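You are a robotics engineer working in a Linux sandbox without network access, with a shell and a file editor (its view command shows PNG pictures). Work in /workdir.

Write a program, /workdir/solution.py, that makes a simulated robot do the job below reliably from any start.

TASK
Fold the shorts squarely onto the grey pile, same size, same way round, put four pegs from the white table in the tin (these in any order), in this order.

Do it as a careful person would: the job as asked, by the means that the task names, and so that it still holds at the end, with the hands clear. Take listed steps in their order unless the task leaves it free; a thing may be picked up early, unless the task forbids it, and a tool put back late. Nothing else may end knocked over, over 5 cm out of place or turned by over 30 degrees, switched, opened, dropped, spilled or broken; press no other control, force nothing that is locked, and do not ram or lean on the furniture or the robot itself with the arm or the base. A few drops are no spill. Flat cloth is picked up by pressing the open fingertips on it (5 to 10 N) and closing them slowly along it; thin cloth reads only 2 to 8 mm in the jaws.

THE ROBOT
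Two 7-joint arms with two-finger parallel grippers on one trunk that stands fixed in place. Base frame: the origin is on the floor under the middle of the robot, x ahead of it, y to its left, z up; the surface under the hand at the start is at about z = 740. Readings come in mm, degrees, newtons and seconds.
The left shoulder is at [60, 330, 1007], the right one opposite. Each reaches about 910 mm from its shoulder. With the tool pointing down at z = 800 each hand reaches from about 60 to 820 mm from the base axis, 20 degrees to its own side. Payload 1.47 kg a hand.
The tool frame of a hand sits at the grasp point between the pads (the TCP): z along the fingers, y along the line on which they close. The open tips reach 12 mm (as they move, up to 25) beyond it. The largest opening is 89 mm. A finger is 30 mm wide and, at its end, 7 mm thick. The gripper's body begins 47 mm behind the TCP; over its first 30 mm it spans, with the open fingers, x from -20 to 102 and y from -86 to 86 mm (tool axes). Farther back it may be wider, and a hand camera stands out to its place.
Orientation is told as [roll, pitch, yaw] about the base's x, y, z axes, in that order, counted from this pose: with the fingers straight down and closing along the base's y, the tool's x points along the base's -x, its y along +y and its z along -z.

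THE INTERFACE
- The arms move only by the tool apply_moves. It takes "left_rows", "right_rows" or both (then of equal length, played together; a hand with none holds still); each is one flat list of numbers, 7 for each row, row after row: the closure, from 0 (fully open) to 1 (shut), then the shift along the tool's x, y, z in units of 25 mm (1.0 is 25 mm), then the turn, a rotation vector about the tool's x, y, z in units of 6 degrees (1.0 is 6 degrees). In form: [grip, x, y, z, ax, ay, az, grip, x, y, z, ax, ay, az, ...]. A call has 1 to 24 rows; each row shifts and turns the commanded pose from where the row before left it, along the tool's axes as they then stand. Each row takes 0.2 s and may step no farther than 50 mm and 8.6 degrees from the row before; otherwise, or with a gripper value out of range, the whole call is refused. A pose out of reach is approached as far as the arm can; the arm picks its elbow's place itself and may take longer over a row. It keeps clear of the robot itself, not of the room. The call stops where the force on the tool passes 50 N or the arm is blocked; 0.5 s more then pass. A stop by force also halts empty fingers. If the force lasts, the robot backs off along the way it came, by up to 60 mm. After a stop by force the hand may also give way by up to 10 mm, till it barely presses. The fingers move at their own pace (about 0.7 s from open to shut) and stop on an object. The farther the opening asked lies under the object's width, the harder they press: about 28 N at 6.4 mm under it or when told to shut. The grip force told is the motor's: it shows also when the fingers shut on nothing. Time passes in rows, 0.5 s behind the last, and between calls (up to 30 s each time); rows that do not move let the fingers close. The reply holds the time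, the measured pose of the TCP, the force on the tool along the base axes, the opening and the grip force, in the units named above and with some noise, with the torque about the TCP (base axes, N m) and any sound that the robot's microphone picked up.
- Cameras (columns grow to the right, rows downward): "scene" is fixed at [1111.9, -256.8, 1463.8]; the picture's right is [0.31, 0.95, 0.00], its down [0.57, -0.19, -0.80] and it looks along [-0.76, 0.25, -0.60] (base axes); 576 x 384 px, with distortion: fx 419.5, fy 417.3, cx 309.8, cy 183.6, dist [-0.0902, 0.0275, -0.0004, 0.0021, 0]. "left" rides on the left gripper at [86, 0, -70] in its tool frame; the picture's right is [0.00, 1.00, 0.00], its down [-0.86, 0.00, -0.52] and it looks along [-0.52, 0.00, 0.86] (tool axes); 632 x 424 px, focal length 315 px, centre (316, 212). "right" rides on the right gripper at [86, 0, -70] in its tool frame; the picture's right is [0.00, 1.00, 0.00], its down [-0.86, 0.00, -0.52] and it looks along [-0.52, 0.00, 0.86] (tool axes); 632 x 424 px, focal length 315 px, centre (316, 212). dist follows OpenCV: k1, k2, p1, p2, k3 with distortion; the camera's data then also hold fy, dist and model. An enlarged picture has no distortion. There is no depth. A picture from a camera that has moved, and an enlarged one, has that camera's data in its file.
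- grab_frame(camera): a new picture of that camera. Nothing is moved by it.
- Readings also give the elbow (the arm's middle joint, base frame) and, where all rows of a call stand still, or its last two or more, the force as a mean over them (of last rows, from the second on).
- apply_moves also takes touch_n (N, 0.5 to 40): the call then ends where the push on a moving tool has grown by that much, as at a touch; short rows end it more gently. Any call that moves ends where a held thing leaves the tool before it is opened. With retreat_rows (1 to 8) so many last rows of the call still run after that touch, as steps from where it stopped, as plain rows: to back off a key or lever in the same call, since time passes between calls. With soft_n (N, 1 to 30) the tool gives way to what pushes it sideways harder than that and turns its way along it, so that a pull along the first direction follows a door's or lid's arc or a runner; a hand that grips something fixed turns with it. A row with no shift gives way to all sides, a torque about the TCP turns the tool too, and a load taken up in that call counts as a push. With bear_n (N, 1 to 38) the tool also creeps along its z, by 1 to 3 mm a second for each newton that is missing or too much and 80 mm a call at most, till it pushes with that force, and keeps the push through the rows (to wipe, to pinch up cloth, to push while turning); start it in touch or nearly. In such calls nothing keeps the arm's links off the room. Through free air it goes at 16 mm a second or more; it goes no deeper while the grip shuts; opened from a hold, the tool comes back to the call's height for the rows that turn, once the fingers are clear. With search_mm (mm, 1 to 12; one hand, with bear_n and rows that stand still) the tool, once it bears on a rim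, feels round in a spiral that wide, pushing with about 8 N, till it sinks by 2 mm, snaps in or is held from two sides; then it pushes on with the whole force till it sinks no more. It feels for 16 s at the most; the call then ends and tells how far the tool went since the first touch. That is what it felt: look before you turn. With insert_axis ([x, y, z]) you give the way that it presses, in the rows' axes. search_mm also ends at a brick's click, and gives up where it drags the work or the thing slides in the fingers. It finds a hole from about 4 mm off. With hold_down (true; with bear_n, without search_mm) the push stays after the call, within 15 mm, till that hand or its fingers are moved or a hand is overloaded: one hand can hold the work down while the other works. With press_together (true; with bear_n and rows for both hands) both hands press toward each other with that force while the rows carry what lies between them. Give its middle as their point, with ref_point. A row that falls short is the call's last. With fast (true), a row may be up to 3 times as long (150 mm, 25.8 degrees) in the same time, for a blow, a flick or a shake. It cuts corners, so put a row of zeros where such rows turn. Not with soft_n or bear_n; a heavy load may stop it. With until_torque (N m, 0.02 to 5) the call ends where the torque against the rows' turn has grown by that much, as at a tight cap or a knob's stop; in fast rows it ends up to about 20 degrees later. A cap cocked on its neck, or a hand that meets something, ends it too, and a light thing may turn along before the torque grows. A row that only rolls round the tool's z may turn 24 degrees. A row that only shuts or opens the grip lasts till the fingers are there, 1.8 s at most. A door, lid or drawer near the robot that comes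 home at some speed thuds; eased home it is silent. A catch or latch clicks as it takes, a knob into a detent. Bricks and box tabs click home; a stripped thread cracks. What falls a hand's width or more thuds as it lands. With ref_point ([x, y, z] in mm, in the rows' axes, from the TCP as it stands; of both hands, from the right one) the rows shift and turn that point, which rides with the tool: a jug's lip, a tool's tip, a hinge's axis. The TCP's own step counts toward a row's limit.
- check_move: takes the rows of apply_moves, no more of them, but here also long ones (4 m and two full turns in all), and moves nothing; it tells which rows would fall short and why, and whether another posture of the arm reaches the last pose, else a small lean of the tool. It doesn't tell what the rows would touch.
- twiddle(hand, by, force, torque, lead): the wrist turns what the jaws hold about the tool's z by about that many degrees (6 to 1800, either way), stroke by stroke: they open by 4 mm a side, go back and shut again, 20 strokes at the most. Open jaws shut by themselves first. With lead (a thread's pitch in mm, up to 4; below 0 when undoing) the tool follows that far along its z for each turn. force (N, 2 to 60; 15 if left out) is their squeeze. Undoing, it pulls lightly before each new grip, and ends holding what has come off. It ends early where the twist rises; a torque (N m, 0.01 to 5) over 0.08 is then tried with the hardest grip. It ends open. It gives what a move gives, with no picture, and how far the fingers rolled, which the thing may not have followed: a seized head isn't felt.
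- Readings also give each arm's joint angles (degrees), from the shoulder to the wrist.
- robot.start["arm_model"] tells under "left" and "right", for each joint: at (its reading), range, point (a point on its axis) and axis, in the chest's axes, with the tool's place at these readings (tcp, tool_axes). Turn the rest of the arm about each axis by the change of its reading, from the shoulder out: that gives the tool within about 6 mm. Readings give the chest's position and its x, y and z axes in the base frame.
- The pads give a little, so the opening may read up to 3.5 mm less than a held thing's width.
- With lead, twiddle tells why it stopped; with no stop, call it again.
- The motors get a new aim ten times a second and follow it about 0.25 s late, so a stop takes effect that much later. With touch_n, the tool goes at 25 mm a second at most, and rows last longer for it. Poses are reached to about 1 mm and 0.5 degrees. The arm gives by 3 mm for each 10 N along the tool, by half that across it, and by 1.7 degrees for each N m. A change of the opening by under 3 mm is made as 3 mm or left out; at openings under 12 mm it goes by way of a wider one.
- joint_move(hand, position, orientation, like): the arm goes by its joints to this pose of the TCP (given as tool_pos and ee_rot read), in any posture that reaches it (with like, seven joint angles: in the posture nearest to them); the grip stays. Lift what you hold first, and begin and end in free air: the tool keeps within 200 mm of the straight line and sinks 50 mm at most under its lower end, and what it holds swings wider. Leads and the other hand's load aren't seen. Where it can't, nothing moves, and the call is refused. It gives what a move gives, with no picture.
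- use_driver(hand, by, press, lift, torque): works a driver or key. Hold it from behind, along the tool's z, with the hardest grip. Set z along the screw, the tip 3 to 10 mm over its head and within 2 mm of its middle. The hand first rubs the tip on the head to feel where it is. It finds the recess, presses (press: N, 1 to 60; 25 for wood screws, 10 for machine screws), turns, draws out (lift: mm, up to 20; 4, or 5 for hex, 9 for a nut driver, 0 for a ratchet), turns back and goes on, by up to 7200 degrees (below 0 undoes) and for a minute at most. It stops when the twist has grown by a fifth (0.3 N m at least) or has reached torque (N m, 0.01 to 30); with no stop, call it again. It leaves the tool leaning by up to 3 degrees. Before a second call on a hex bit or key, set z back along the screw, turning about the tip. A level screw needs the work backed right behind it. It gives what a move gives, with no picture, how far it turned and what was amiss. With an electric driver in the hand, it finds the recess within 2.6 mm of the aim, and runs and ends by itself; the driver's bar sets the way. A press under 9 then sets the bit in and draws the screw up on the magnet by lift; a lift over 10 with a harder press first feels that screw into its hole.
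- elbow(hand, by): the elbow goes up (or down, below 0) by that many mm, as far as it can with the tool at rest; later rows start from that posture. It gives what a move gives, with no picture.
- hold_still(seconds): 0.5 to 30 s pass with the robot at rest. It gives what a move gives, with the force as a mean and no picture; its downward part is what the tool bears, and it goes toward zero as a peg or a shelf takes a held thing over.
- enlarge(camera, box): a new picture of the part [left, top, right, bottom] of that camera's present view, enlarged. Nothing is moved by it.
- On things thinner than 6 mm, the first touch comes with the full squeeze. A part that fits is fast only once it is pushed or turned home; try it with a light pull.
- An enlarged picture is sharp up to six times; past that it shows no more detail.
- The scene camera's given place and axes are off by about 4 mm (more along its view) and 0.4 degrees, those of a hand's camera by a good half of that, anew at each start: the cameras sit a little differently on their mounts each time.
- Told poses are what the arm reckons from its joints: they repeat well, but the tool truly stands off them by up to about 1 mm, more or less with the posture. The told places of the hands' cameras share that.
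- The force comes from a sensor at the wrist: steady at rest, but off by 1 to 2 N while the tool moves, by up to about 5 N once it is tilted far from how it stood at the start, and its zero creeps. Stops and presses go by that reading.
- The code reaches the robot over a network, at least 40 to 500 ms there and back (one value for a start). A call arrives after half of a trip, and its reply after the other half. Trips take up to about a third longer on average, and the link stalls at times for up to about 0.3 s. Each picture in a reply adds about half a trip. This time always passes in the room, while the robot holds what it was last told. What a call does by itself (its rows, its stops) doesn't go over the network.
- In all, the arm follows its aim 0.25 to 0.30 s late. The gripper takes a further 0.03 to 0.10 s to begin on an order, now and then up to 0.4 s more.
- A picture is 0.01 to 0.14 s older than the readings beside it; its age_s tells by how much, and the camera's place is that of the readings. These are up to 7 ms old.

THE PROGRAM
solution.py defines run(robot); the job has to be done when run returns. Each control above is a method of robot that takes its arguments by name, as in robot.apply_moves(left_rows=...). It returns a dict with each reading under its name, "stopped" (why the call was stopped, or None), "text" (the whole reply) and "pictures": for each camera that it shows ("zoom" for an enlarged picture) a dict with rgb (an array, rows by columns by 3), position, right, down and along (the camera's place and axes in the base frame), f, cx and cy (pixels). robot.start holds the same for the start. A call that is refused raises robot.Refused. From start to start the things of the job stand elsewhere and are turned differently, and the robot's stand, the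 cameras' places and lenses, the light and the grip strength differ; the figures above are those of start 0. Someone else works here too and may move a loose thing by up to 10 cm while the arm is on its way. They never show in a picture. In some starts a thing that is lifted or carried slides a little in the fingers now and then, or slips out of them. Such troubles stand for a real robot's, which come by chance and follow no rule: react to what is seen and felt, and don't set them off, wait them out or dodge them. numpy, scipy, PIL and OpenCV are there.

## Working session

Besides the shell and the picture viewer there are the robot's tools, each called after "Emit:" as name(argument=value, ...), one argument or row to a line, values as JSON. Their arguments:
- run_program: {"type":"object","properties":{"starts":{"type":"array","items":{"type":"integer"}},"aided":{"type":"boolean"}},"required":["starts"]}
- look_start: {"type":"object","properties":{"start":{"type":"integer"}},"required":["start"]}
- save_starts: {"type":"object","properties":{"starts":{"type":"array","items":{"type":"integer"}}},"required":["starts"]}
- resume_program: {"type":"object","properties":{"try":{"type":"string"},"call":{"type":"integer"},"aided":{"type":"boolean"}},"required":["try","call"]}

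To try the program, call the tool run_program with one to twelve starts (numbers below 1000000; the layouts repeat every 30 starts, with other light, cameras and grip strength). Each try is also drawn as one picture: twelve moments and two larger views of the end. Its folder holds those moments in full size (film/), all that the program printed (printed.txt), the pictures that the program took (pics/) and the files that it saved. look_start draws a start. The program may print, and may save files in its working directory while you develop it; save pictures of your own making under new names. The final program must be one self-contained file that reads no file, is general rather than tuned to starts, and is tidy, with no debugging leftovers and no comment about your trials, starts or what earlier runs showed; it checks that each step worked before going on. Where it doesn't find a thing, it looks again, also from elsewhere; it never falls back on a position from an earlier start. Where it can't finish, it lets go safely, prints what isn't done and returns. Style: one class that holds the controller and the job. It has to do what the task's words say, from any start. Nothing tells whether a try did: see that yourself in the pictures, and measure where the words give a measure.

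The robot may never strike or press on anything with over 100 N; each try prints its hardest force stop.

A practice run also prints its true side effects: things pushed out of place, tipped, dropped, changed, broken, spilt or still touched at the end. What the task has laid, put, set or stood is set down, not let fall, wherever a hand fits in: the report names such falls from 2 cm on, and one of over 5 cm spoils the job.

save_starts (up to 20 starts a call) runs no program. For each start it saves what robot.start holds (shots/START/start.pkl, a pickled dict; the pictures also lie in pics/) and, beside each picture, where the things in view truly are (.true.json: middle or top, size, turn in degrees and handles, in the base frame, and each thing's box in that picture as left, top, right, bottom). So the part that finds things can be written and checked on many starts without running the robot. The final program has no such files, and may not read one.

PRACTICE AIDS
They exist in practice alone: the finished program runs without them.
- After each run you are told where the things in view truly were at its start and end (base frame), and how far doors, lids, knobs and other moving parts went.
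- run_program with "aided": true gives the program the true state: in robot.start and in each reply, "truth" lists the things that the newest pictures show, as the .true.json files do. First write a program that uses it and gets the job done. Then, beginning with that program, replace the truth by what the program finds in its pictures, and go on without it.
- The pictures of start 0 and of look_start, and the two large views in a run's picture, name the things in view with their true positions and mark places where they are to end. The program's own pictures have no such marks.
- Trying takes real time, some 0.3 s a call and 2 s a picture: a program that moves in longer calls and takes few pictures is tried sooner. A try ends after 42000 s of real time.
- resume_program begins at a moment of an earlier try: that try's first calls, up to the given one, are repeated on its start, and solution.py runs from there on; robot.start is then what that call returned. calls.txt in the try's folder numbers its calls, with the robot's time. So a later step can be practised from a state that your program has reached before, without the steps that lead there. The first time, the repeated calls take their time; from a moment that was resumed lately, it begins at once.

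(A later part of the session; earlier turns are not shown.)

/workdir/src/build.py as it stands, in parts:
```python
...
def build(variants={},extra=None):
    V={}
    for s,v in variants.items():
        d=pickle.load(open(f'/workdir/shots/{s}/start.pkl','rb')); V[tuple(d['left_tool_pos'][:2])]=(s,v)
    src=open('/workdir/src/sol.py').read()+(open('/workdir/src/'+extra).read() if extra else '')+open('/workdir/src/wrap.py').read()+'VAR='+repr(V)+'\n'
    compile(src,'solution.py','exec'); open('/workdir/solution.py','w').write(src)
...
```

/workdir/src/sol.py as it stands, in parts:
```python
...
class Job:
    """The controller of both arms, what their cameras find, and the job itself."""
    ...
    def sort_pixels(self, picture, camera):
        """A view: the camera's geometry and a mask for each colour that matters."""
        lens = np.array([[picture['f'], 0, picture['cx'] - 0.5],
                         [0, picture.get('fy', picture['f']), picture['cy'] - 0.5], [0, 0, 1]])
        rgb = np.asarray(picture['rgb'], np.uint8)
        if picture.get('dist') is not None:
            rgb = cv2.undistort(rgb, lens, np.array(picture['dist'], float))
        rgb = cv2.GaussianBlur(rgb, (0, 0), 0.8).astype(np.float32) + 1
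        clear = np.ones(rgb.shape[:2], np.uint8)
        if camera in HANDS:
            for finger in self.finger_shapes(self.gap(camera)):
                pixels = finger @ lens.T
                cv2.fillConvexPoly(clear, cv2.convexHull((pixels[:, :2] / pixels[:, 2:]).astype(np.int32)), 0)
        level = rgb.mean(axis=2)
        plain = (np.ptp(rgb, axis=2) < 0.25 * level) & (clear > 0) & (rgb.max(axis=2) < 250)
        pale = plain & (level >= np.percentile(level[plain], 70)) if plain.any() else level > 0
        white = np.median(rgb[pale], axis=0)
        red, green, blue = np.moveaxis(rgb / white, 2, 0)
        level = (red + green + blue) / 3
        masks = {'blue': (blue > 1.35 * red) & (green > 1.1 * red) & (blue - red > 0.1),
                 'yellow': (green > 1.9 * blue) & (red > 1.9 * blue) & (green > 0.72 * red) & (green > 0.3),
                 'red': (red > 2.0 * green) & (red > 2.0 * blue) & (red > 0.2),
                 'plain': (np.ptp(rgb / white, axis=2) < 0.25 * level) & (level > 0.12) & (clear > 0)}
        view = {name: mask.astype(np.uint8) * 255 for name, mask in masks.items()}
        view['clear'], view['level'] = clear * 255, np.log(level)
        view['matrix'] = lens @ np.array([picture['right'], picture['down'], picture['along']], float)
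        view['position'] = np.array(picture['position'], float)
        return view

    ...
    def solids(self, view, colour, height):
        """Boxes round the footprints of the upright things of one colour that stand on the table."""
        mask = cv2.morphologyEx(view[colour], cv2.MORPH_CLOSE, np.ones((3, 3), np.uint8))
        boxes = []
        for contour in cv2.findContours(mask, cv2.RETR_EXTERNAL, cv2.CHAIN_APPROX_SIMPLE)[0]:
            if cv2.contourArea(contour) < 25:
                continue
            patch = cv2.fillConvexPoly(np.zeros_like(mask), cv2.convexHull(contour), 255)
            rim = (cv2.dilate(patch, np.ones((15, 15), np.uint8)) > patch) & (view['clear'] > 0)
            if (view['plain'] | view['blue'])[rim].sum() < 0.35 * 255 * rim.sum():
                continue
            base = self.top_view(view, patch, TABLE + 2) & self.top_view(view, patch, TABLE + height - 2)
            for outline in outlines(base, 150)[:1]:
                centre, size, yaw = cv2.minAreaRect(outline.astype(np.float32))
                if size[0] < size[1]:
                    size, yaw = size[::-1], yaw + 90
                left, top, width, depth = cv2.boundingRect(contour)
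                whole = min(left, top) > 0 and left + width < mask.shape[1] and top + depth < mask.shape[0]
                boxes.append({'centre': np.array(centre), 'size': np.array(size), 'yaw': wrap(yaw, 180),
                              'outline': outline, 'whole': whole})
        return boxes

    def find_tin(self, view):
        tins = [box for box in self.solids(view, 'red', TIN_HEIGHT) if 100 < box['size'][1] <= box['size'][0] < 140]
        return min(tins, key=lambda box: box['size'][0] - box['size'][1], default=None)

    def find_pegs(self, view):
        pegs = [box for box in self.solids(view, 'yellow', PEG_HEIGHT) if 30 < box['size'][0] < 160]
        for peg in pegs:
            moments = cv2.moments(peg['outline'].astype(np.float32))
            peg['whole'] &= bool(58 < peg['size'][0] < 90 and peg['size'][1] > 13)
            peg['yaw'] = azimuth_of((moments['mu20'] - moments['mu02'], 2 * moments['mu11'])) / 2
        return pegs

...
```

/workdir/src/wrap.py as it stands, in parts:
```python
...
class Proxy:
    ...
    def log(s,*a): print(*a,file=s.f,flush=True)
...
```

Emit:
run_program(
  starts=[2,3,32,33,62,63,92,93,122,123,152,182],
  aided=true,
)

```text
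start 2: the program ran to its end; ended at 44 s after 29 calls; force stops 0; side effects: none; picture: runs/016_start2/film.png
truly, at the start (base frame, mm): blue shorts middle [513.0, 70.0, 742.0], its own corners (two of the hem, then the upper outer ends) [[275.0, 388.0, 745.0], [275.0, -247.0, 746.0], [755.0, -129.0, 746.0], [754.0, 265.0, 750.0]], the middle of its top edge [755.0, 70.0, 742.0], 100% lying open; peg middle [294.0, 421.0, 748.0], turned 174.0 degrees; peg tin top [583.0, 462.0, 744.0], turned -173.0 degrees; peg middle [314.0, -371.0, 748.0], turned -177.0 degrees; peg middle [302.0, -287.0, 748.0], turned -1.0 degrees; peg middle [454.0, 421.0, 748.0], turned 144.0 degrees; tin middle [583.0, 462.0, 762.0], turned -173.0 degrees; folded grey shorts middle [516.0, -395.0, 765.0], turned -89.0 degrees; folded grey shorts middle [522.0, -389.0, 749.0], turned -91.0 degrees
truly, at the end (base frame, mm): blue shorts middle [513.0, -73.0, 746.0], its own corners (two of the hem, then the upper outer ends) [[304.0, -218.0, 769.0], [278.0, -250.0, 742.0], [753.0, -126.0, 743.0], [749.0, -125.0, 760.0]], the middle of its top edge [750.0, 66.0, 754.0], 50% lying open; peg middle [294.0, 421.0, 748.0], turned 174.0 degrees; peg tin top [583.0, 462.0, 744.0], turned -173.0 degrees; peg middle [314.0, -371.0, 748.0], turned -177.0 degrees; peg middle [302.0, -287.0, 748.0], turned -1.0 degrees; peg middle [454.0, 421.0, 748.0], turned 144.0 degrees; folded grey shorts middle [516.0, -395.0, 765.0], turned -89.0 degrees; folded grey shorts middle [522.0, -389.0, 748.0], turned -91.0 degrees

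start 3: the program ran to its end; ended at 46 s after 29 calls; force stops 0; side effects: none; picture: runs/016_start3/film.png
truly, at the start (base frame, mm): blue shorts middle [513.0, 120.0, 742.0], its own corners (two of the hem, then the upper outer ends) [[275.0, 438.0, 745.0], [275.0, -197.0, 746.0], [755.0, -78.0, 746.0], [754.0, 315.0, 750.0]], the middle of its top edge [755.0, 120.0, 742.0], 100% lying open; peg middle [318.0, -242.0, 748.0], turned 10.0 degrees; peg tin top [678.0, 527.0, 744.0], turned 179.0 degrees; peg middle [273.0, -476.0, 748.0], turned 142.0 degrees; peg middle [398.0, 469.0, 748.0], turned -155.0 degrees; peg middle [280.0, 513.0, 748.0], turned -78.0 degrees; folded grey shorts middle [516.0, -345.0, 765.0], turned -89.0 degrees; folded grey shorts middle [522.0, -339.0, 749.0], turned -91.0 degrees; tin middle [678.0, 527.0, 762.0], turned 179.0 degrees
truly, at the end (base frame, mm): blue shorts middle [510.0, -24.0, 746.0], its own corners (two of the hem, then the upper outer ends) [[300.0, -184.0, 760.0], [279.0, -203.0, 742.0], [752.0, -74.0, 745.0], [744.0, -63.0, 770.0]], the middle of its top edge [745.0, 122.0, 749.0], 50% lying open; peg middle [318.0, -242.0, 748.0], turned 10.0 degrees; peg tin top [678.0, 527.0, 744.0], turned 179.0 degrees; peg middle [273.0, -476.0, 748.0], turned 142.0 degrees; peg middle [398.0, 469.0, 748.0], turned -155.0 degrees; peg middle [280.0, 513.0, 748.0], turned -78.0 degrees; folded grey shorts middle [516.0, -345.0, 765.0], turned -89.0 degrees; folded grey shorts middle [522.0, -339.0, 748.0], turned -91.0 degrees
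truly, parts that move: kitchen scale tare button slides from 0 (shut) to 2 (open) mm: -0 at the start, -0 to -0 on the way, -0 at the end; kettle switch turns from 0 (shut) to 14 (open) degrees: -0 at the start, -0 to -0 on the way, -0 at the end

start 32: the program ran to its end; ended at 52 s after 29 calls; force stops 0; side effects: none; picture: runs/016_start32/film.png
truly, at the start (base frame, mm): blue shorts middle [513.0, 70.0, 742.0], its own corners (two of the hem, then the upper outer ends) [[275.0, 388.0, 745.0], [275.0, -248.0, 746.0], [755.0, -129.0, 746.0], [754.0, 265.0, 750.0]], the middle of its top edge [755.0, 70.0, 742.0], 100% lying open; peg middle [294.0, 421.0, 748.0], turned 174.0 degrees; peg tin top [583.0, 462.0, 744.0], turned -173.0 degrees; peg middle [314.0, -371.0, 748.0], turned -177.0 degrees; peg middle [302.0, -287.0, 748.0], turned -1.0 degrees; peg middle [454.0, 421.0, 748.0], turned 144.0 degrees; tin middle [583.0, 462.0, 762.0], turned -173.0 degrees
truly, at the end (base frame, mm): blue shorts middle [514.0, -62.0, 746.0], its own corners (two of the hem, then the upper outer ends) [[299.0, -228.0, 758.0], [276.0, -246.0, 743.0], [754.0, -127.0, 745.0], [742.0, -105.0, 770.0]], the middle of its top edge [754.0, 71.0, 745.0], 53% lying open; peg tin top [583.0, 462.0, 744.0], turned -173.0 degrees; peg middle [314.0, -371.0, 748.0], turned -177.0 degrees; peg middle [302.0, -287.0, 748.0], turned -1.0 degrees; peg middle [454.0, 421.0, 748.0], turned 144.0 degrees; folded grey shorts middle [516.0, -396.0, 765.0], turned -89.0 degrees; folded grey shorts middle [522.0, -389.0, 748.0], turned -91.0 degrees
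truly, parts that move: kitchen scale tare button slides from 0 (shut) to 2 (open) mm: -0 at the start, -0 to -0 on the way, -0 at the end

start 33: the program ran to its end; ended at 46 s after 21 calls; force stops 0; side effects: none; picture: runs/016_start33/film.png
truly, at the start (base frame, mm): blue shorts middle [513.0, 120.0, 742.0], its own corners (two of the hem, then the upper outer ends) [[275.0, 438.0, 745.0], [275.0, -197.0, 746.0], [755.0, -79.0, 746.0], [754.0, 315.0, 750.0]], the middle of its top edge [755.0, 120.0, 742.0], 100% lying open; peg middle [318.0, -242.0, 748.0], turned 10.0 degrees; peg tin top [678.0, 527.0, 744.0], turned 179.0 degrees; peg middle [273.0, -476.0, 748.0], turned 142.0 degrees; peg middle [398.0, 469.0, 748.0], turned -155.0 degrees; peg middle [281.0, 513.0, 748.0], turned -78.0 degrees; tin middle [678.0, 527.0, 762.0], turned 179.0 degrees; folded grey shorts middle [516.0, -345.0, 765.0], turned -89.0 degrees; folded grey shorts middle [522.0, -339.0, 749.0], turned -91.0 degrees
truly, at the end (base frame, mm): blue shorts middle [489.0, -43.0, 746.0], its own corners (two of the hem, then the upper outer ends) [[308.0, -192.0, 771.0], [268.0, -220.0, 743.0], [733.0, -92.0, 744.0], [721.0, -95.0, 766.0]], the middle of its top edge [725.0, 97.0, 755.0], 48% lying open; peg middle [318.0, -242.0, 748.0], turned 10.0 degrees; peg tin top [678.0, 527.0, 744.0], turned 179.0 degrees; peg middle [273.0, -476.0, 748.0], turned 142.0 degrees; peg middle [398.0, 469.0, 748.0], turned -155.0 degrees; peg middle [281.0, 513.0, 748.0], turned -78.0 degrees; folded grey shorts middle [511.0, -348.0, 764.0], turned -86.0 degrees; folded grey shorts middle [516.0, -342.0, 748.0], turned -89.0 degrees
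truly, parts that move: kitchen scale tare button slides from 0 (shut) to 2 (open) mm: -0 at the start, -0 to -0 on the way, -0 at the end

start 62: the program ran to its end; ended at 49 s after 21 calls; force stops 0; side effects: none; picture: runs/016_start62/film.png
truly, at the start (base frame, mm): blue shorts middle [513.0, 70.0, 742.0], its own corners (two of the hem, then the upper outer ends) [[275.0, 388.0, 745.0], [275.0, -247.0, 746.0], [755.0, -129.0, 746.0], [754.0, 265.0, 750.0]], the middle of its top edge [755.0, 70.0, 742.0], 100% lying open; peg middle [294.0, 421.0, 748.0], turned 174.0 degrees; peg tin top [583.0, 462.0, 744.0], turned -173.0 degrees; peg middle [314.0, -371.0, 748.0], turned -177.0 degrees; peg middle [302.0, -287.0, 748.0], turned -1.0 degrees; peg middle [454.0, 421.0, 748.0], turned 144.0 degrees; tin middle [583.0, 462.0, 762.0], turned -173.0 degrees
truly, at the end (base frame, mm): blue shorts middle [510.0, -75.0, 746.0], its own corners (two of the hem, then the upper outer ends) [[292.0, -228.0, 755.0], [275.0, -247.0, 742.0], [753.0, -126.0, 743.0], [745.0, -140.0, 754.0]], the middle of its top edge [750.0, 54.0, 763.0], 50% lying open; peg middle [294.0, 421.0, 748.0], turned 174.0 degrees; peg tin top [583.0, 462.0, 744.0], turned -173.0 degrees; peg middle [314.0, -371.0, 748.0], turned -177.0 degrees; peg middle [302.0, -287.0, 748.0], turned -1.0 degrees; peg middle [454.0, 421.0, 748.0], turned 144.0 degrees; folded grey shorts middle [516.0, -395.0, 765.0], turned -89.0 degrees; folded grey shorts middle [522.0, -389.0, 748.0], turned -91.0 degrees
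truly, parts that move: kitchen scale tare button slides from 0 (shut) to 2 (open) mm: -0 at the start, -0 to -0 on the way, -0 at the end

start 63: the program ran to its end; ended at 53 s after 21 calls; force stops 0; side effects: none; picture: runs/016_start63/film.png
truly, at the start (base frame, mm): blue shorts middle [513.0, 120.0, 742.0], its own corners (two of the hem, then the upper outer ends) [[275.0, 438.0, 745.0], [275.0, -197.0, 746.0], [755.0, -79.0, 746.0], [754.0, 315.0, 750.0]], the middle of its top edge [755.0, 120.0, 742.0], 100% lying open; peg middle [318.0, -242.0, 748.0], turned 10.0 degrees; peg tin top [678.0, 527.0, 744.0], turned 179.0 degrees; peg middle [273.0, -476.0, 748.0], turned 142.0 degrees; peg middle [398.0, 469.0, 748.0], turned -155.0 degrees; peg middle [281.0, 513.0, 748.0], turned -78.0 degrees; folded grey shorts middle [516.0, -345.0, 765.0], turned -89.0 degrees; folded grey shorts middle [522.0, -339.0, 749.0], turned -91.0 degrees
truly, at the end (base frame, mm): blue shorts middle [508.0, -19.0, 746.0], its own corners (two of the hem, then the upper outer ends) [[283.0, -199.0, 765.0], [278.0, -201.0, 742.0], [752.0, -72.0, 744.0], [744.0, -62.0, 760.0]], the middle of its top edge [743.0, 124.0, 751.0], 50% lying open; peg middle [318.0, -242.0, 748.0], turned 10.0 degrees; peg tin top [678.0, 527.0, 744.0], turned 179.0 degrees; peg middle [273.0, -476.0, 748.0], turned 142.0 degrees; peg middle [398.0, 469.0, 748.0], turned -155.0 degrees; peg middle [281.0, 513.0, 748.0], turned -78.0 degrees; folded grey shorts middle [516.0, -346.0, 765.0], turned -89.0 degrees; folded grey shorts middle [522.0, -339.0, 748.0], turned -91.0 degrees

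start 92: the program ran to its end; ended at 48 s after 21 calls; force stops 0; side effects: none; picture: runs/016_start92/film.png
truly, at the start (base frame, mm): blue shorts middle [513.0, 70.0, 742.0], its own corners (two of the hem, then the upper outer ends) [[275.0, 388.0, 745.0], [275.0, -248.0, 746.0], [755.0, -129.0, 746.0], [754.0, 265.0, 750.0]], the middle of its top edge [755.0, 70.0, 742.0], 100% lying open; peg middle [294.0, 421.0, 748.0], turned 174.0 degrees; peg tin top [583.0, 462.0, 744.0], turned -173.0 degrees; peg middle [314.0, -371.0, 748.0], turned -177.0 degrees; peg middle [302.0, -287.0, 748.0], turned -1.0 degrees; peg middle [454.0, 421.0, 748.0], turned 144.0 degrees; tin middle [583.0, 462.0, 762.0], turned -173.0 degrees; folded grey shorts middle [516.0, -395.0, 765.0], turned -89.0 degrees; folded grey shorts middle [522.0, -389.0, 749.0], turned -91.0 degrees
truly, at the end (base frame, mm): blue shorts middle [509.0, -83.0, 746.0], its own corners (two of the hem, then the upper outer ends) [[296.0, -241.0, 758.0], [275.0, -253.0, 742.0], [752.0, -139.0, 743.0], [738.0, -154.0, 753.0]], the middle of its top edge [752.0, 40.0, 763.0], 50% lying open; peg middle [294.0, 421.0, 748.0], turned 174.0 degrees; peg tin top [583.0, 462.0, 744.0], turned -173.0 degrees; peg middle [314.0, -371.0, 748.0], turned -177.0 degrees; peg middle [302.0, -287.0, 748.0], turned -1.0 degrees; peg middle [454.0, 421.0, 748.0], turned 144.0 degrees; folded grey shorts middle [516.0, -396.0, 764.0], turned -89.0 degrees; folded grey shorts middle [521.0, -389.0, 748.0], turned -91.0 degrees

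start 93: the program ran to its end; ended at 46 s after 21 calls; force stops 0; side effects: none; picture: runs/016_start93/film.png
truly, at the start (base frame, mm): blue shorts middle [513.0, 120.0, 742.0], its own corners (two of the hem, then the upper outer ends) [[275.0, 438.0, 745.0], [275.0, -197.0, 746.0], [755.0, -79.0, 746.0], [754.0, 315.0, 750.0]], the middle of its top edge [755.0, 120.0, 742.0], 100% lying open; peg middle [318.0, -242.0, 748.0], turned 10.0 degrees; peg tin top [678.0, 527.0, 744.0], turned 179.0 degrees; peg middle [273.0, -476.0, 748.0], turned 142.0 degrees; peg middle [398.0, 469.0, 748.0], turned -155.0 degrees; peg middle [281.0, 513.0, 748.0], turned -78.0 degrees; folded grey shorts middle [516.0, -345.0, 765.0], turned -89.0 degrees; tin middle [678.0, 527.0, 762.0], turned 179.0 degrees; folded grey shorts middle [522.0, -339.0, 749.0], turned -91.0 degrees
truly, at the end (base frame, mm): blue shorts middle [511.0, -22.0, 746.0], its own corners (two of the hem, then the upper outer ends) [[304.0, -200.0, 765.0], [277.0, -198.0, 742.0], [753.0, -73.0, 744.0], [745.0, -73.0, 762.0]], the middle of its top edge [749.0, 118.0, 755.0], 51% lying open; peg middle [318.0, -242.0, 748.0], turned 10.0 degrees; peg tin top [678.0, 527.0, 744.0], turned 179.0 degrees; peg middle [273.0, -476.0, 748.0], turned 142.0 degrees; peg middle [398.0, 469.0, 748.0], turned -155.0 degrees; peg middle [281.0, 513.0, 748.0], turned -78.0 degrees; folded grey shorts middle [516.0, -346.0, 765.0], turned -89.0 degrees; folded grey shorts middle [522.0, -339.0, 748.0], turned -91.0 degrees
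truly, parts that move: kitchen scale tare button slides from 0 (shut) to 2 (open) mm: -0 at the start, -0 to -0 on the way, -0 at the end

start 122: the program ran to its end; ended at 46 s after 21 calls; force stops 0; side effects: none; picture: runs/016_start122/film.png
truly, at the start (base frame, mm): blue shorts middle [513.0, 70.0, 742.0], its own corners (two of the hem, then the upper outer ends) [[275.0, 388.0, 745.0], [275.0, -247.0, 746.0], [755.0, -129.0, 746.0], [754.0, 265.0, 750.0]], the middle of its top edge [755.0, 70.0, 742.0], 100% lying open; peg middle [294.0, 421.0, 748.0], turned 174.0 degrees; peg tin top [583.0, 462.0, 744.0], turned -173.0 degrees; peg middle [314.0, -371.0, 748.0], turned -177.0 degrees; peg middle [302.0, -287.0, 748.0], turned -1.0 degrees; peg middle [454.0, 421.0, 748.0], turned 144.0 degrees; tin middle [583.0, 462.0, 762.0], turned -173.0 degrees; folded grey shorts middle [516.0, -395.0, 765.0], turned -89.0 degrees; folded grey shorts middle [522.0, -389.0, 749.0], turned -91.0 degrees
truly, at the end (base frame, mm): blue shorts middle [507.0, -74.0, 746.0], its own corners (two of the hem, then the upper outer ends) [[283.0, -241.0, 754.0], [276.0, -250.0, 742.0], [752.0, -126.0, 744.0], [742.0, -124.0, 762.0]], the middle of its top edge [744.0, 62.0, 761.0], 50% lying open; peg middle [294.0, 421.0, 748.0], turned 174.0 degrees; peg tin top [583.0, 462.0, 744.0], turned -173.0 degrees; peg middle [314.0, -371.0, 748.0], turned -177.0 degrees; peg middle [302.0, -287.0, 748.0], turned -1.0 degrees; peg middle [454.0, 421.0, 748.0], turned 144.0 degrees; folded grey shorts middle [516.0, -395.0, 765.0], turned -89.0 degrees; folded grey shorts middle [522.0, -389.0, 748.0], turned -91.0 degrees
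truly, parts that move: kitchen scale tare button slides from 0 (shut) to 2 (open) mm: -0 at the start, -0 to -0 on the way, -0 at the end

start 123: the program ran to its end; ended at 55 s after 21 calls; force stops 0; side effects: none; picture: runs/016_start123/film.png
truly, at the start (base frame, mm): blue shorts middle [513.0, 120.0, 742.0], its own corners (two of the hem, then the upper outer ends) [[275.0, 438.0, 745.0], [275.0, -197.0, 746.0], [755.0, -78.0, 746.0], [754.0, 315.0, 750.0]], the middle of its top edge [755.0, 120.0, 742.0], 100% lying open; peg middle [318.0, -242.0, 748.0], turned 10.0 degrees; peg tin top [678.0, 527.0, 744.0], turned 179.0 degrees; peg middle [273.0, -476.0, 748.0], turned 142.0 degrees; peg middle [398.0, 469.0, 748.0], turned -155.0 degrees; peg middle [280.0, 513.0, 748.0], turned -78.0 degrees; folded grey shorts middle [516.0, -345.0, 765.0], turned -89.0 degrees; folded grey shorts middle [522.0, -339.0, 749.0], turned -91.0 degrees
truly, at the end (base frame, mm): blue shorts middle [509.0, -32.0, 746.0], its own corners (two of the hem, then the upper outer ends) [[299.0, -195.0, 763.0], [276.0, -209.0, 742.0], [752.0, -83.0, 743.0], [744.0, -88.0, 758.0]], the middle of its top edge [747.0, 104.0, 760.0], 49% lying open; peg middle [318.0, -242.0, 748.0], turned 10.0 degrees; peg tin top [678.0, 527.0, 744.0], turned 179.0 degrees; peg middle [273.0, -476.0, 748.0], turned 142.0 degrees; peg middle [398.0, 469.0, 748.0], turned -155.0 degrees; peg middle [280.0, 513.0, 748.0], turned -78.0 degrees; folded grey shorts middle [516.0, -346.0, 765.0], turned -89.0 degrees; folded grey shorts middle [521.0, -339.0, 748.0], turned -91.0 degrees
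truly, parts that move: kitchen scale tare button slides from 0 (shut) to 2 (open) mm: -0 at the start, -0 to -0 on the way, -0 at the end

start 152: the program ran to its end; ended at 45 s after 21 calls; force stops 0; side effects: none; picture: runs/016_start152/film.png
truly, at the start (base frame, mm): blue shorts middle [513.0, 70.0, 742.0], its own corners (two of the hem, then the upper outer ends) [[275.0, 388.0, 745.0], [275.0, -247.0, 746.0], [755.0, -129.0, 746.0], [754.0, 265.0, 750.0]], the middle of its top edge [755.0, 70.0, 742.0], 100% lying open; peg middle [294.0, 421.0, 748.0], turned 174.0 degrees; peg tin top [583.0, 462.0, 744.0], turned -173.0 degrees; peg middle [314.0, -371.0, 748.0], turned -177.0 degrees; peg middle [302.0, -287.0, 748.0], turned -1.0 degrees; peg middle [454.0, 421.0, 748.0], turned 144.0 degrees; folded grey shorts middle [516.0, -395.0, 765.0], turned -89.0 degrees; folded grey shorts middle [522.0, -389.0, 749.0], turned -91.0 degrees; tin middle [583.0, 462.0, 762.0], turned -173.0 degrees
truly, at the end (base frame, mm): blue shorts middle [511.0, -62.0, 746.0], its own corners (two of the hem, then the upper outer ends) [[296.0, -235.0, 751.0], [275.0, -246.0, 743.0], [753.0, -123.0, 745.0], [739.0, -105.0, 768.0]], the middle of its top edge [748.0, 75.0, 745.0], 53% lying open; peg middle [294.0, 421.0, 748.0], turned 174.0 degrees; peg tin top [583.0, 462.0, 744.0], turned -173.0 degrees; peg middle [314.0, -371.0, 748.0], turned -177.0 degrees; peg middle [302.0, -287.0, 748.0], turned -1.0 degrees; peg middle [454.0, 421.0, 748.0], turned 144.0 degrees; folded grey shorts middle [516.0, -395.0, 765.0], turned -89.0 degrees; folded grey shorts middle [522.0, -389.0, 748.0], turned -91.0 degrees
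truly, parts that move: kitchen scale tare button slides from 0 (shut) to 2 (open) mm: -0 at the start, -0 to -0 on the way, -0 at the end

start 182: the program ran to its end; ended at 42 s after 21 calls; force stops 0; side effects: none; picture: runs/016_start182/film.png
truly, at the start (base frame, mm): blue shorts middle [513.0, 70.0, 742.0], its own corners (two of the hem, then the upper outer ends) [[275.0, 388.0, 745.0], [275.0, -248.0, 746.0], [755.0, -129.0, 746.0], [754.0, 265.0, 750.0]], the middle of its top edge [755.0, 70.0, 742.0], 100% lying open; peg middle [294.0, 421.0, 748.0], turned 174.0 degrees; peg tin top [583.0, 462.0, 744.0], turned -173.0 degrees; peg middle [314.0, -371.0, 748.0], turned -177.0 degrees; peg middle [302.0, -287.0, 748.0], turned -1.0 degrees; peg middle [454.0, 421.0, 748.0], turned 144.0 degrees; tin middle [583.0, 462.0, 762.0], turned -173.0 degrees; folded grey shorts middle [516.0, -395.0, 765.0], turned -89.0 degrees; folded grey shorts middle [522.0, -389.0, 749.0], turned -91.0 degrees
truly, at the end (base frame, mm): blue shorts middle [507.0, -71.0, 746.0], its own corners (two of the hem, then the upper outer ends) [[283.0, -251.0, 757.0], [275.0, -249.0, 742.0], [752.0, -123.0, 744.0], [741.0, -123.0, 763.0]], the middle of its top edge [744.0, 64.0, 762.0], 51% lying open; peg middle [294.0, 421.0, 748.0], turned 174.0 degrees; peg tin top [583.0, 462.0, 744.0], turned -173.0 degrees; peg middle [314.0, -371.0, 748.0], turned -177.0 degrees; peg middle [302.0, -287.0, 748.0], turned -1.0 degrees; peg middle [454.0, 421.0, 748.0], turned 144.0 degrees; folded grey shorts middle [516.0, -396.0, 765.0], turned -89.0 degrees; folded grey shorts middle [522.0, -389.0, 748.0], turned -91.0 degrees
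truly, parts that move: kitchen scale tare button slides from 0 (shut) to 2 (open) mm: -0 at the start, -0 to -0 on the way, -0 at the end
```

```bash
cd /workdir; python dev/show.py 016 'o:measure_for_pile_left#0' rel=1 box=-40,530,-380,60 h=330 asp=0.77 z=752 cols=6; cp tmp/a.png tmp/a1.png; python - <<'E'
import pickle,glob,cv2,numpy as np,re
rows=[]
for s in (2,3,32):
    fs=sorted(glob.glob(f'/workdir/runs/016_start{s}/peek_*.pkl'),key=lambda f:int(re.findall(r'_(\d+)\.pkl',f)[0]))
    row=[]
    for f in fs[:6]:
        im=cv2.cvtColor(pickle.load(open(f,'rb'))[0]['rgb'],cv2.COLOR_RGB2BGR)
        if 'scene' in f:
            m=(im[...,0].astype(int)>im[...,2]*1.4+10); ys,xs=np.nonzero(m); cx,cy=int(np.median(xs)),int(np.median(ys))
            im=im[max(cy-90,0):cy+70,max(cx-90,0):cx+90]
        row.append(cv2.resize(im,(254,226),interpolation=cv2.INTER_CUBIC))
    rows.append(np.hstack(row))
a=cv2.imread('/workdir/tmp/a1.png'); b=np.vstack(rows)
cv2.imwrite('/workdir/tmp/a.png',np.vstack([a,b]))
E
for d in runs/016*; do echo $(head -1 $d/log.txt) $(grep "fold_lengthwise t=" $d/log.txt | tail -2 | head -1 | sed 's/q=\[[^]]*\]//g' | cut -d'|' -f2-); done
```

```text
start 122 {'ar': 20, 'al': 5, 'd': 10, 'sz': 0, 'f1': 1} l [649,-115,751] f=[0,0,0] gap=2.4 | r [296,-215,747] f=[-1,-2,0] gap=1.9
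start 123 {'ar': 35, 'al': 15, 'd': 10, 'f1': 1} l [658,-60,753] f=[0,1,1] gap=3.2 | r [302,-172,747] f=[0,1,0] gap=2.4
start 152 {'ar': 20, 'al': 5, 'sz': 0, 'f1': 1} l [647,-114,751] f=[0,0,0] gap=2.6 | r [294,-217,748] f=[1,0,1] gap=1.6
start 182 {'ar': 35, 'al': 5, 'sz': 0, 'f1': 1} l [649,-117,750] f=[0,0,0] gap=2.4 | r [297,-214,747] f=[0,0,0] gap=2.0
start 2 {'ar': -15, 'stops': (13, 15, 17), 'f1': 1} l [650,-116,757] f=[-3,-1,1] gap=2.8 | r [299,-210,752] f=[3,3,3] gap=2.1
start 3 {'ar': 20, 'al': 5, 'stops': (13, 15, 17), 'f1': 1} l [660,-62,757] f=[-3,-1,1] gap=2.4 | r [298,-166,752] f=[4,2,3] gap=2.0
start 32 {'stops': (13, 15, 17), 'f1': 1} l [653,-117,756] f=[0,0,0] gap=2.4 | r [302,-218,751] f=[0,1,0] gap=1.6
start 33 {'ar': -15, 'f1': 1} l [654,-66,754] f=[-5,-2,0] gap=2.4 | r [316,-164,750] f=[5,4,5] gap=2.8
start 62 {'ar': 20, 'al': 5, 'f1': 1} l [650,-108,753] f=[-1,0,1] gap=3.2 | r [298,-212,748] f=[0,1,1] gap=2.6
start 63 {'ar': 20, 'al': 5, 'sz': 0, 'f1': 1} l [657,-63,753] f=[-1,0,0] gap=2.4 | r [293,-176,751] f=[0,0,2] gap=1.6
start 92 {'ar': 20, 'al': 5, 'd': 10, 'f1': 1} l [651,-113,751] f=[0,1,1] gap=3.2 | r [299,-213,747] f=[0,0,0] gap=3.2
start 93 {'ar': 35, 'al': 15, 'sz': 0, 'f1': 1} l [654,-70,752] f=[-1,0,0] gap=2.3 | r [307,-168,748] f=[1,1,3] gap=3.1
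```

View /workdir/tmp/a.png

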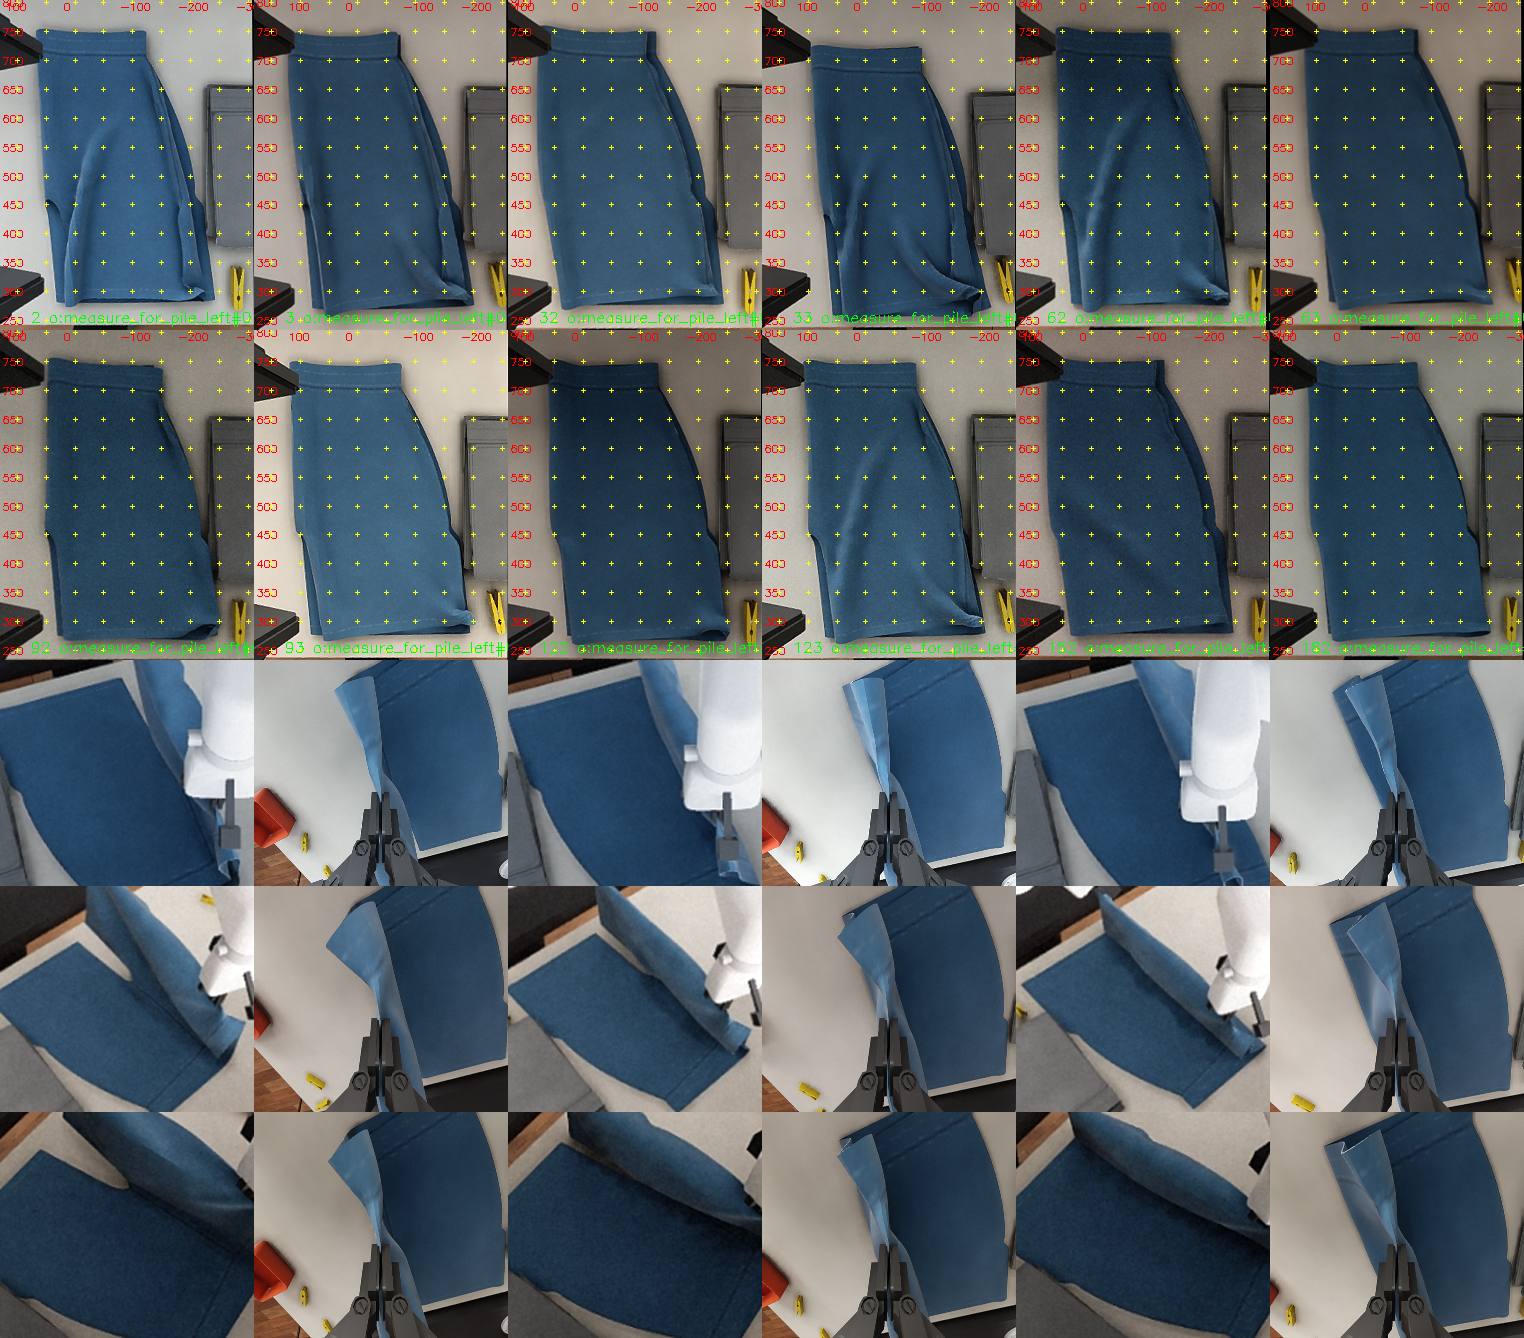

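```bash
cd /workdir; cat > tmp/g.py <<'E'
import sys,glob,re,numpy as np
lay=np.loadtxt('/workdir/tmp/lay.txt')
for d in sorted(glob.glob(f'/workdir/runs/{sys.argv[1]}*'),key=lambda d:int(d.split('start')[-1])):
    s=int(d.split('start')[-1]); L=open(d+'/log.txt').read().split('\n')
    f=next((i for i,l in enumerate(L) if re.search(r'\] fold_lengthwise t=',l)),None)
    if f is None: print(s,'no fold'); continue
    T0=[eval(re.search(r'(\[\[.*?\]\])',l).group(1)) for l in L[:f] if 'T shorts' in l][-1]
    g={}
    for l in L[:f]:
        if 'take_edge>pinch' in l:
            for h,p,gap in re.findall(r'\| ([lr]) (\[.*?\]) f=.*? gap=([0-9.]+)',l): g[h]=(eval(p),float(gap))
    n=sum('take_edge>pinch' in l for l in L[:f])//4
    cg=[l for l in L if '= corner_grip' in l][-1].split('[')[1]
    T=[l for i,l in enumerate(L) if 'T shorts' in l and 'measure_for_pile' in L[i-1]]
    T1=np.array(eval(re.search(r'(\[\[.*?\]\])',T[0]).group(1))) if T else np.zeros((4,3))
    print(s,L[0].split(' ',2)[2].replace("'",'').replace(', f1: 1',''),'n',n,'ang',cg,'R',(np.array(g['r'][0])-T0[0])[:2],g['r'][1],'L',(np.array(g['l'][0])-T0[3])[:2],g['l'][1],'| hem up-low',(T1[0]-T1[1])[:2],'waist',(T1[3]-T1[2])[:2],'low moved',(T1[1]-T0[1])[:2],(T1[2]-T0[2])[:2])
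E
python tmp/g.py 016; python tmp/g.py 015
```

```text
2 {ar: -15, stops: (13, 15, 17)} n 1 ang 75, 36,  R [ 21 -22] 4.5 L [-92   6] 6.6 | hem up-low [26 32] waist [-4  1] low moved [ 3 -3] [-2  3]
3 {ar: 20, al: 5, stops: (13, 15, 17)} n 1 ang 85, 38,  R [ 17 -16] 4.0 L [-90   5] 6.4 | hem up-low [21 19] waist [-8 11] low moved [ 4 -6] [-3  4]
32 {stops: (13, 15, 17)} n 1 ang 75, 38,  R [ 24 -21] 1.9 L [-89   5] 6.5 | hem up-low [23 18] waist [-12  22] low moved [1 2] [-1  2]
33 {ar: -15} n 1 ang 85, 38,  R [ 27 -21] 2.4 L [-93   9] 2.4 | hem up-low [40 28] waist [-12  -3] low moved [ -7 -23] [-22 -13]
62 {ar: 20, al: 5} n 1 ang 75, 36,  R [ 18 -22] 2.6 L [-95   6] 5.8 | hem up-low [17 19] waist [ -8 -14] low moved [0 0] [-2  3]
63 {ar: 20, al: 5, sz: 0} n 1 ang 95, 36,  R [14 -5] 1.6 L [-89   5] 3.5 | hem up-low [5 2] waist [-8 10] low moved [ 3 -4] [-3  7]
92 {ar: 20, al: 5, d: 10} n 1 ang 75, 36,  R [ 24 -25] 3.2 L [-89   0] 3.2 | hem up-low [21 12] waist [-14 -15] low moved [ 0 -5] [ -3 -10]
93 {ar: 35, al: 15, sz: 0} n 1 ang 85, 38,  R [ 25 -19] 2.7 L [-90   7] 5.7 | hem up-low [27 -2] waist [-8  0] low moved [ 2 -1] [-2  6]
122 {ar: 20, al: 5, d: 10, sz: 0} n 1 ang 75, 38,  R [ 19 -17] 5.3 L [-93   7] 6.0 | hem up-low [7 9] waist [-10   2] low moved [ 1 -3] [-3  3]
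123 {ar: 35, al: 15, d: 10} n 1 ang 85, 40,  R [ 18 -20] 2.9 L [-93   3] 3.2 | hem up-low [23 14] waist [-8 -5] low moved [  1 -12] [-3 -5]
152 {ar: 20, al: 5, sz: 0} n 1 ang 75, 38,  R [ 20 -17] 3.8 L [-92   4] 5.1 | hem up-low [21 11] waist [-14  18] low moved [0 1] [-2  6]
182 {ar: 35, al: 5, sz: 0} n 1 ang 75, 38,  R [ 22 -20] 2.0 L [-91   6] 5.2 | hem up-low [ 8 -2] waist [-11   0] low moved [ 0 -1] [-3  6]
0 {pin: axis} n 1 ang 55, 38,  R [ 23 -22] 2.4 L [-91   1] 5.2 | hem up-low [29 30] waist [-8 36] low moved [ -3 -33] [ -4 -27]
9 {d: 35} n 1 ang 65, 40,  R [ 25 -20] 2.8 L [-89   2] 5.2 | hem up-low [21 18] waist [-13  18] low moved [  1 -15] [ 1 -2]
11 {} n 1 ang 75, 48,  R [ 27 -15] 2.7 L [-88   8] 6.8 | hem up-low [15 33] waist [-10  39] low moved [  1 -31] [  1 -49]
14 {pin: axis, d: 15} n 1 ang 85, 38,  R [ 20 -20] 2.9 L [-91  -1] 4.1 | hem up-low [ 8 23] waist [-17   1] low moved [  3 -20] [-1 -4]
17 {d: 15} n 1 ang 45, 40,  R [ 27 -10] 3.3 L [-89   8] 4.0 | hem up-low [12 23] waist [-4 26] low moved [ -6 -25] [ -6 -46]
20 {} n 1 ang 95, 40,  R [ 17 -10] 2.0 L [-93   2] 3.2 | hem up-low [12 14] waist [-15  12] low moved [  1 -21] [  0 -20]
22 {pin: axis, d: 35} n 1 ang 85, 42,  R [ 26 -17] 2.3 L [-93   3] 5.0 | hem up-low [22  6] waist [-13   9] low moved [  8 -46] [ -4 -16]
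24 {} n 1 ang 95, 42,  R [20 -8] 2.0 L [-92   8] 5.1 | hem up-low [-11  25] waist [-5 24] low moved [  5 -31] [-12 -18]
27 {d: 35} n 1 ang 95, 44,  R [ 19 -15] 2.3 L [-91   1] 4.3 | hem up-low [-7 35] waist [-5  8] low moved [ 25 -62] [ -54 -105]
29 {} n 1 ang 75, 36,  R [ 18 -24] 2.8 L [-94  -1] 3.2 | hem up-low [ 8 29] waist [ -6 -16] low moved [ -2 -37] [-29 -58]
122 {} n 1 ang 75, 38,  R [ 19 -19] 3.1 L [-93   5] 2.4 | hem up-low [-3 -6] waist [-17 -15] low moved [ 28 -67] [-48 -82]
123 {d: 35} n 1 ang 85, 38,  R [ 21 -19] 2.4 L [-93   4] 3.2 | hem up-low [16 29] waist [-8 26] low moved [  9 -29] [ -2 -34]
```

```bash
cd /workdir; cat > tmp/p3.py <<'E'
import sys,pickle,glob,re; sys.path.insert(0,'/workdir/src')
import numpy as np, cv2, importlib
from multiprocessing import Pool
sol=importlib.import_module(sys.argv[1])
class R: start={}
def one(f):
    p,t,g=pickle.load(open(f,'rb'))
    if not t: return None
    cam='left' if '_left_' in f else 'right'
    j=sol.Job(R); j.state={cam+'_finger_gap':g or 89}
    v=j.sort_pixels(p,cam)
    P=j.find_pegs(v); T=j.find_tin(v)
    tp=[np.array(s['centre'][:2]) for s in t if s['name']=='peg']; tt=[np.array(s['centre'][:2]) for s in t if s['name']=='tin']
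    out=[]
    for q in P:
        d=min([np.linalg.norm(q['centre']-c) for c in tp]+[999])
        if d>45: out.append(('FP',q['centre'].round().tolist(),q['size'].round().tolist(),q['whole']))
    for c in tp:
        if tt and np.linalg.norm(c-tt[0])<70: continue
        u=v['matrix']@(np.r_[c,750]-v['position']); u=u[:2]/u[2]
        if 40<u[0]<590 and 30<u[1]<230 and min([np.linalg.norm(q['centre']-c) for q in P]+[999])>20: out.append(('MISS',c.tolist(),u.round().tolist()))
    if T and (not tt or np.linalg.norm(T['centre']-tt[0])>10): out.append(('TINFP',T['centre'].round().tolist(),T['whole']))
    if 'locate_tin' in f and not T: out.append(('TINMISS',))
    return f,out
fs=[f for r in sys.argv[2:] for n in ('scan','pick_peg','locate_tin','survey','gather') for f in sorted(glob.glob(f'runs/{r}*/{n}_[lr]*.pkl'))]
with Pool(2) as p: res=[r for r in p.map(one,fs) if r]
print(len(res),'pictures')
from collections import Counter
print(Counter(o[0] for f,out in res for o in out))
seen=set()
for f,out in res:
    for o in out:
        k=(f.split('/')[1],o[0],tuple(np.round(np.array(o[1])/40)) if len(o)>1 else 0)
        if k not in seen: seen.add(k); print(f[5:],o)
E
python - <<'E'
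s=open('/workdir/src/sol.py').read()
s=s.replace("""                 'plain': (np.ptp(rgb / white, axis=2) < 0.25 * level) & (level > 0.12) & (clear > 0)}""","""                 'plain': (tint < 0.25) & (level > 0.12) & (clear > 0),
                 'dull': (tint < 0.45) & (level > 0.12)}""")
s=s.replace("""        level = (red + green + blue) / 3
""","""        level = (red + green + blue) / 3
        tint = np.ptp(rgb / white, axis=2) / level
""")
s=s.replace("(view['plain'] | view['blue'])[rim]","(view['dull'] | view['blue'])[rim]")
open('/workdir/src/sol.py','w').write(s)
E
time python tmp/p3.py sol 015 016 | cut -c1-150 | head -70
```

```text
294 pictures
Counter({'MISS': 25, 'FP': 22, 'TINFP': 6})
015_start14/scan_left_157.pkl ('MISS', [461.0, 475.0], [67.0, 217.0])
015_start14/scan_left_157.pkl ('TINFP', [460.0, 460.0], False)
015_start14/scan_left_179.pkl ('TINFP', [459.0, 460.0], True)
015_start20/scan_left_147.pkl ('MISS', [460.0, 530.0], [57.0, 195.0])
015_start20/scan_left_147.pkl ('MISS', [457.0, 492.0], [78.0, 214.0])
015_start20/scan_left_147.pkl ('TINFP', [456.0, 517.0], False)
015_start14/pick_peg_left_101.pkl ('MISS', [449.0, 43.0], [298.0, 151.0])
015_start0/locate_tin_left_112.pkl ('FP', [560.0, 246.0], [39.0, 29.0], False)
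015_start11/locate_tin_left_114.pkl ('FP', [735.0, 315.0], [41.0, 9.0], False)
015_start123/locate_tin_left_66.pkl ('FP', [519.0, 507.0], [33.0, 11.0], False)
015_start123/locate_tin_left_66.pkl ('FP', [518.0, 541.0], [32.0, 11.0], False)
015_start14/locate_tin_left_139.pkl ('FP', [309.0, 444.0], [32.0, 10.0], False)
015_start17/locate_tin_left_103.pkl ('FP', [400.0, 392.0], [43.0, 12.0], False)
015_start17/locate_tin_left_117.pkl ('FP', [547.0, 200.0], [31.0, 17.0], False)
015_start17/locate_tin_left_117.pkl ('FP', [526.0, 202.0], [33.0, 15.0], False)
015_start17/locate_tin_left_89.pkl ('FP', [390.0, 360.0], [64.0, 15.0], True)
015_start20/locate_tin_left_119.pkl ('FP', [299.0, 535.0], [36.0, 13.0], False)
015_start20/locate_tin_left_119.pkl ('FP', [300.0, 500.0], [38.0, 12.0], False)
015_start24/locate_tin_left_81.pkl ('FP', [615.0, 426.0], [51.0, 25.0], False)
015_start24/locate_tin_left_81.pkl ('FP', [578.0, 426.0], [59.0, 21.0], True)
015_start9/locate_tin_left_142.pkl ('FP', [482.0, 236.0], [32.0, 16.0], False)
real	0m20.317s
user	0m37.128s
sys	0m1.560s
```

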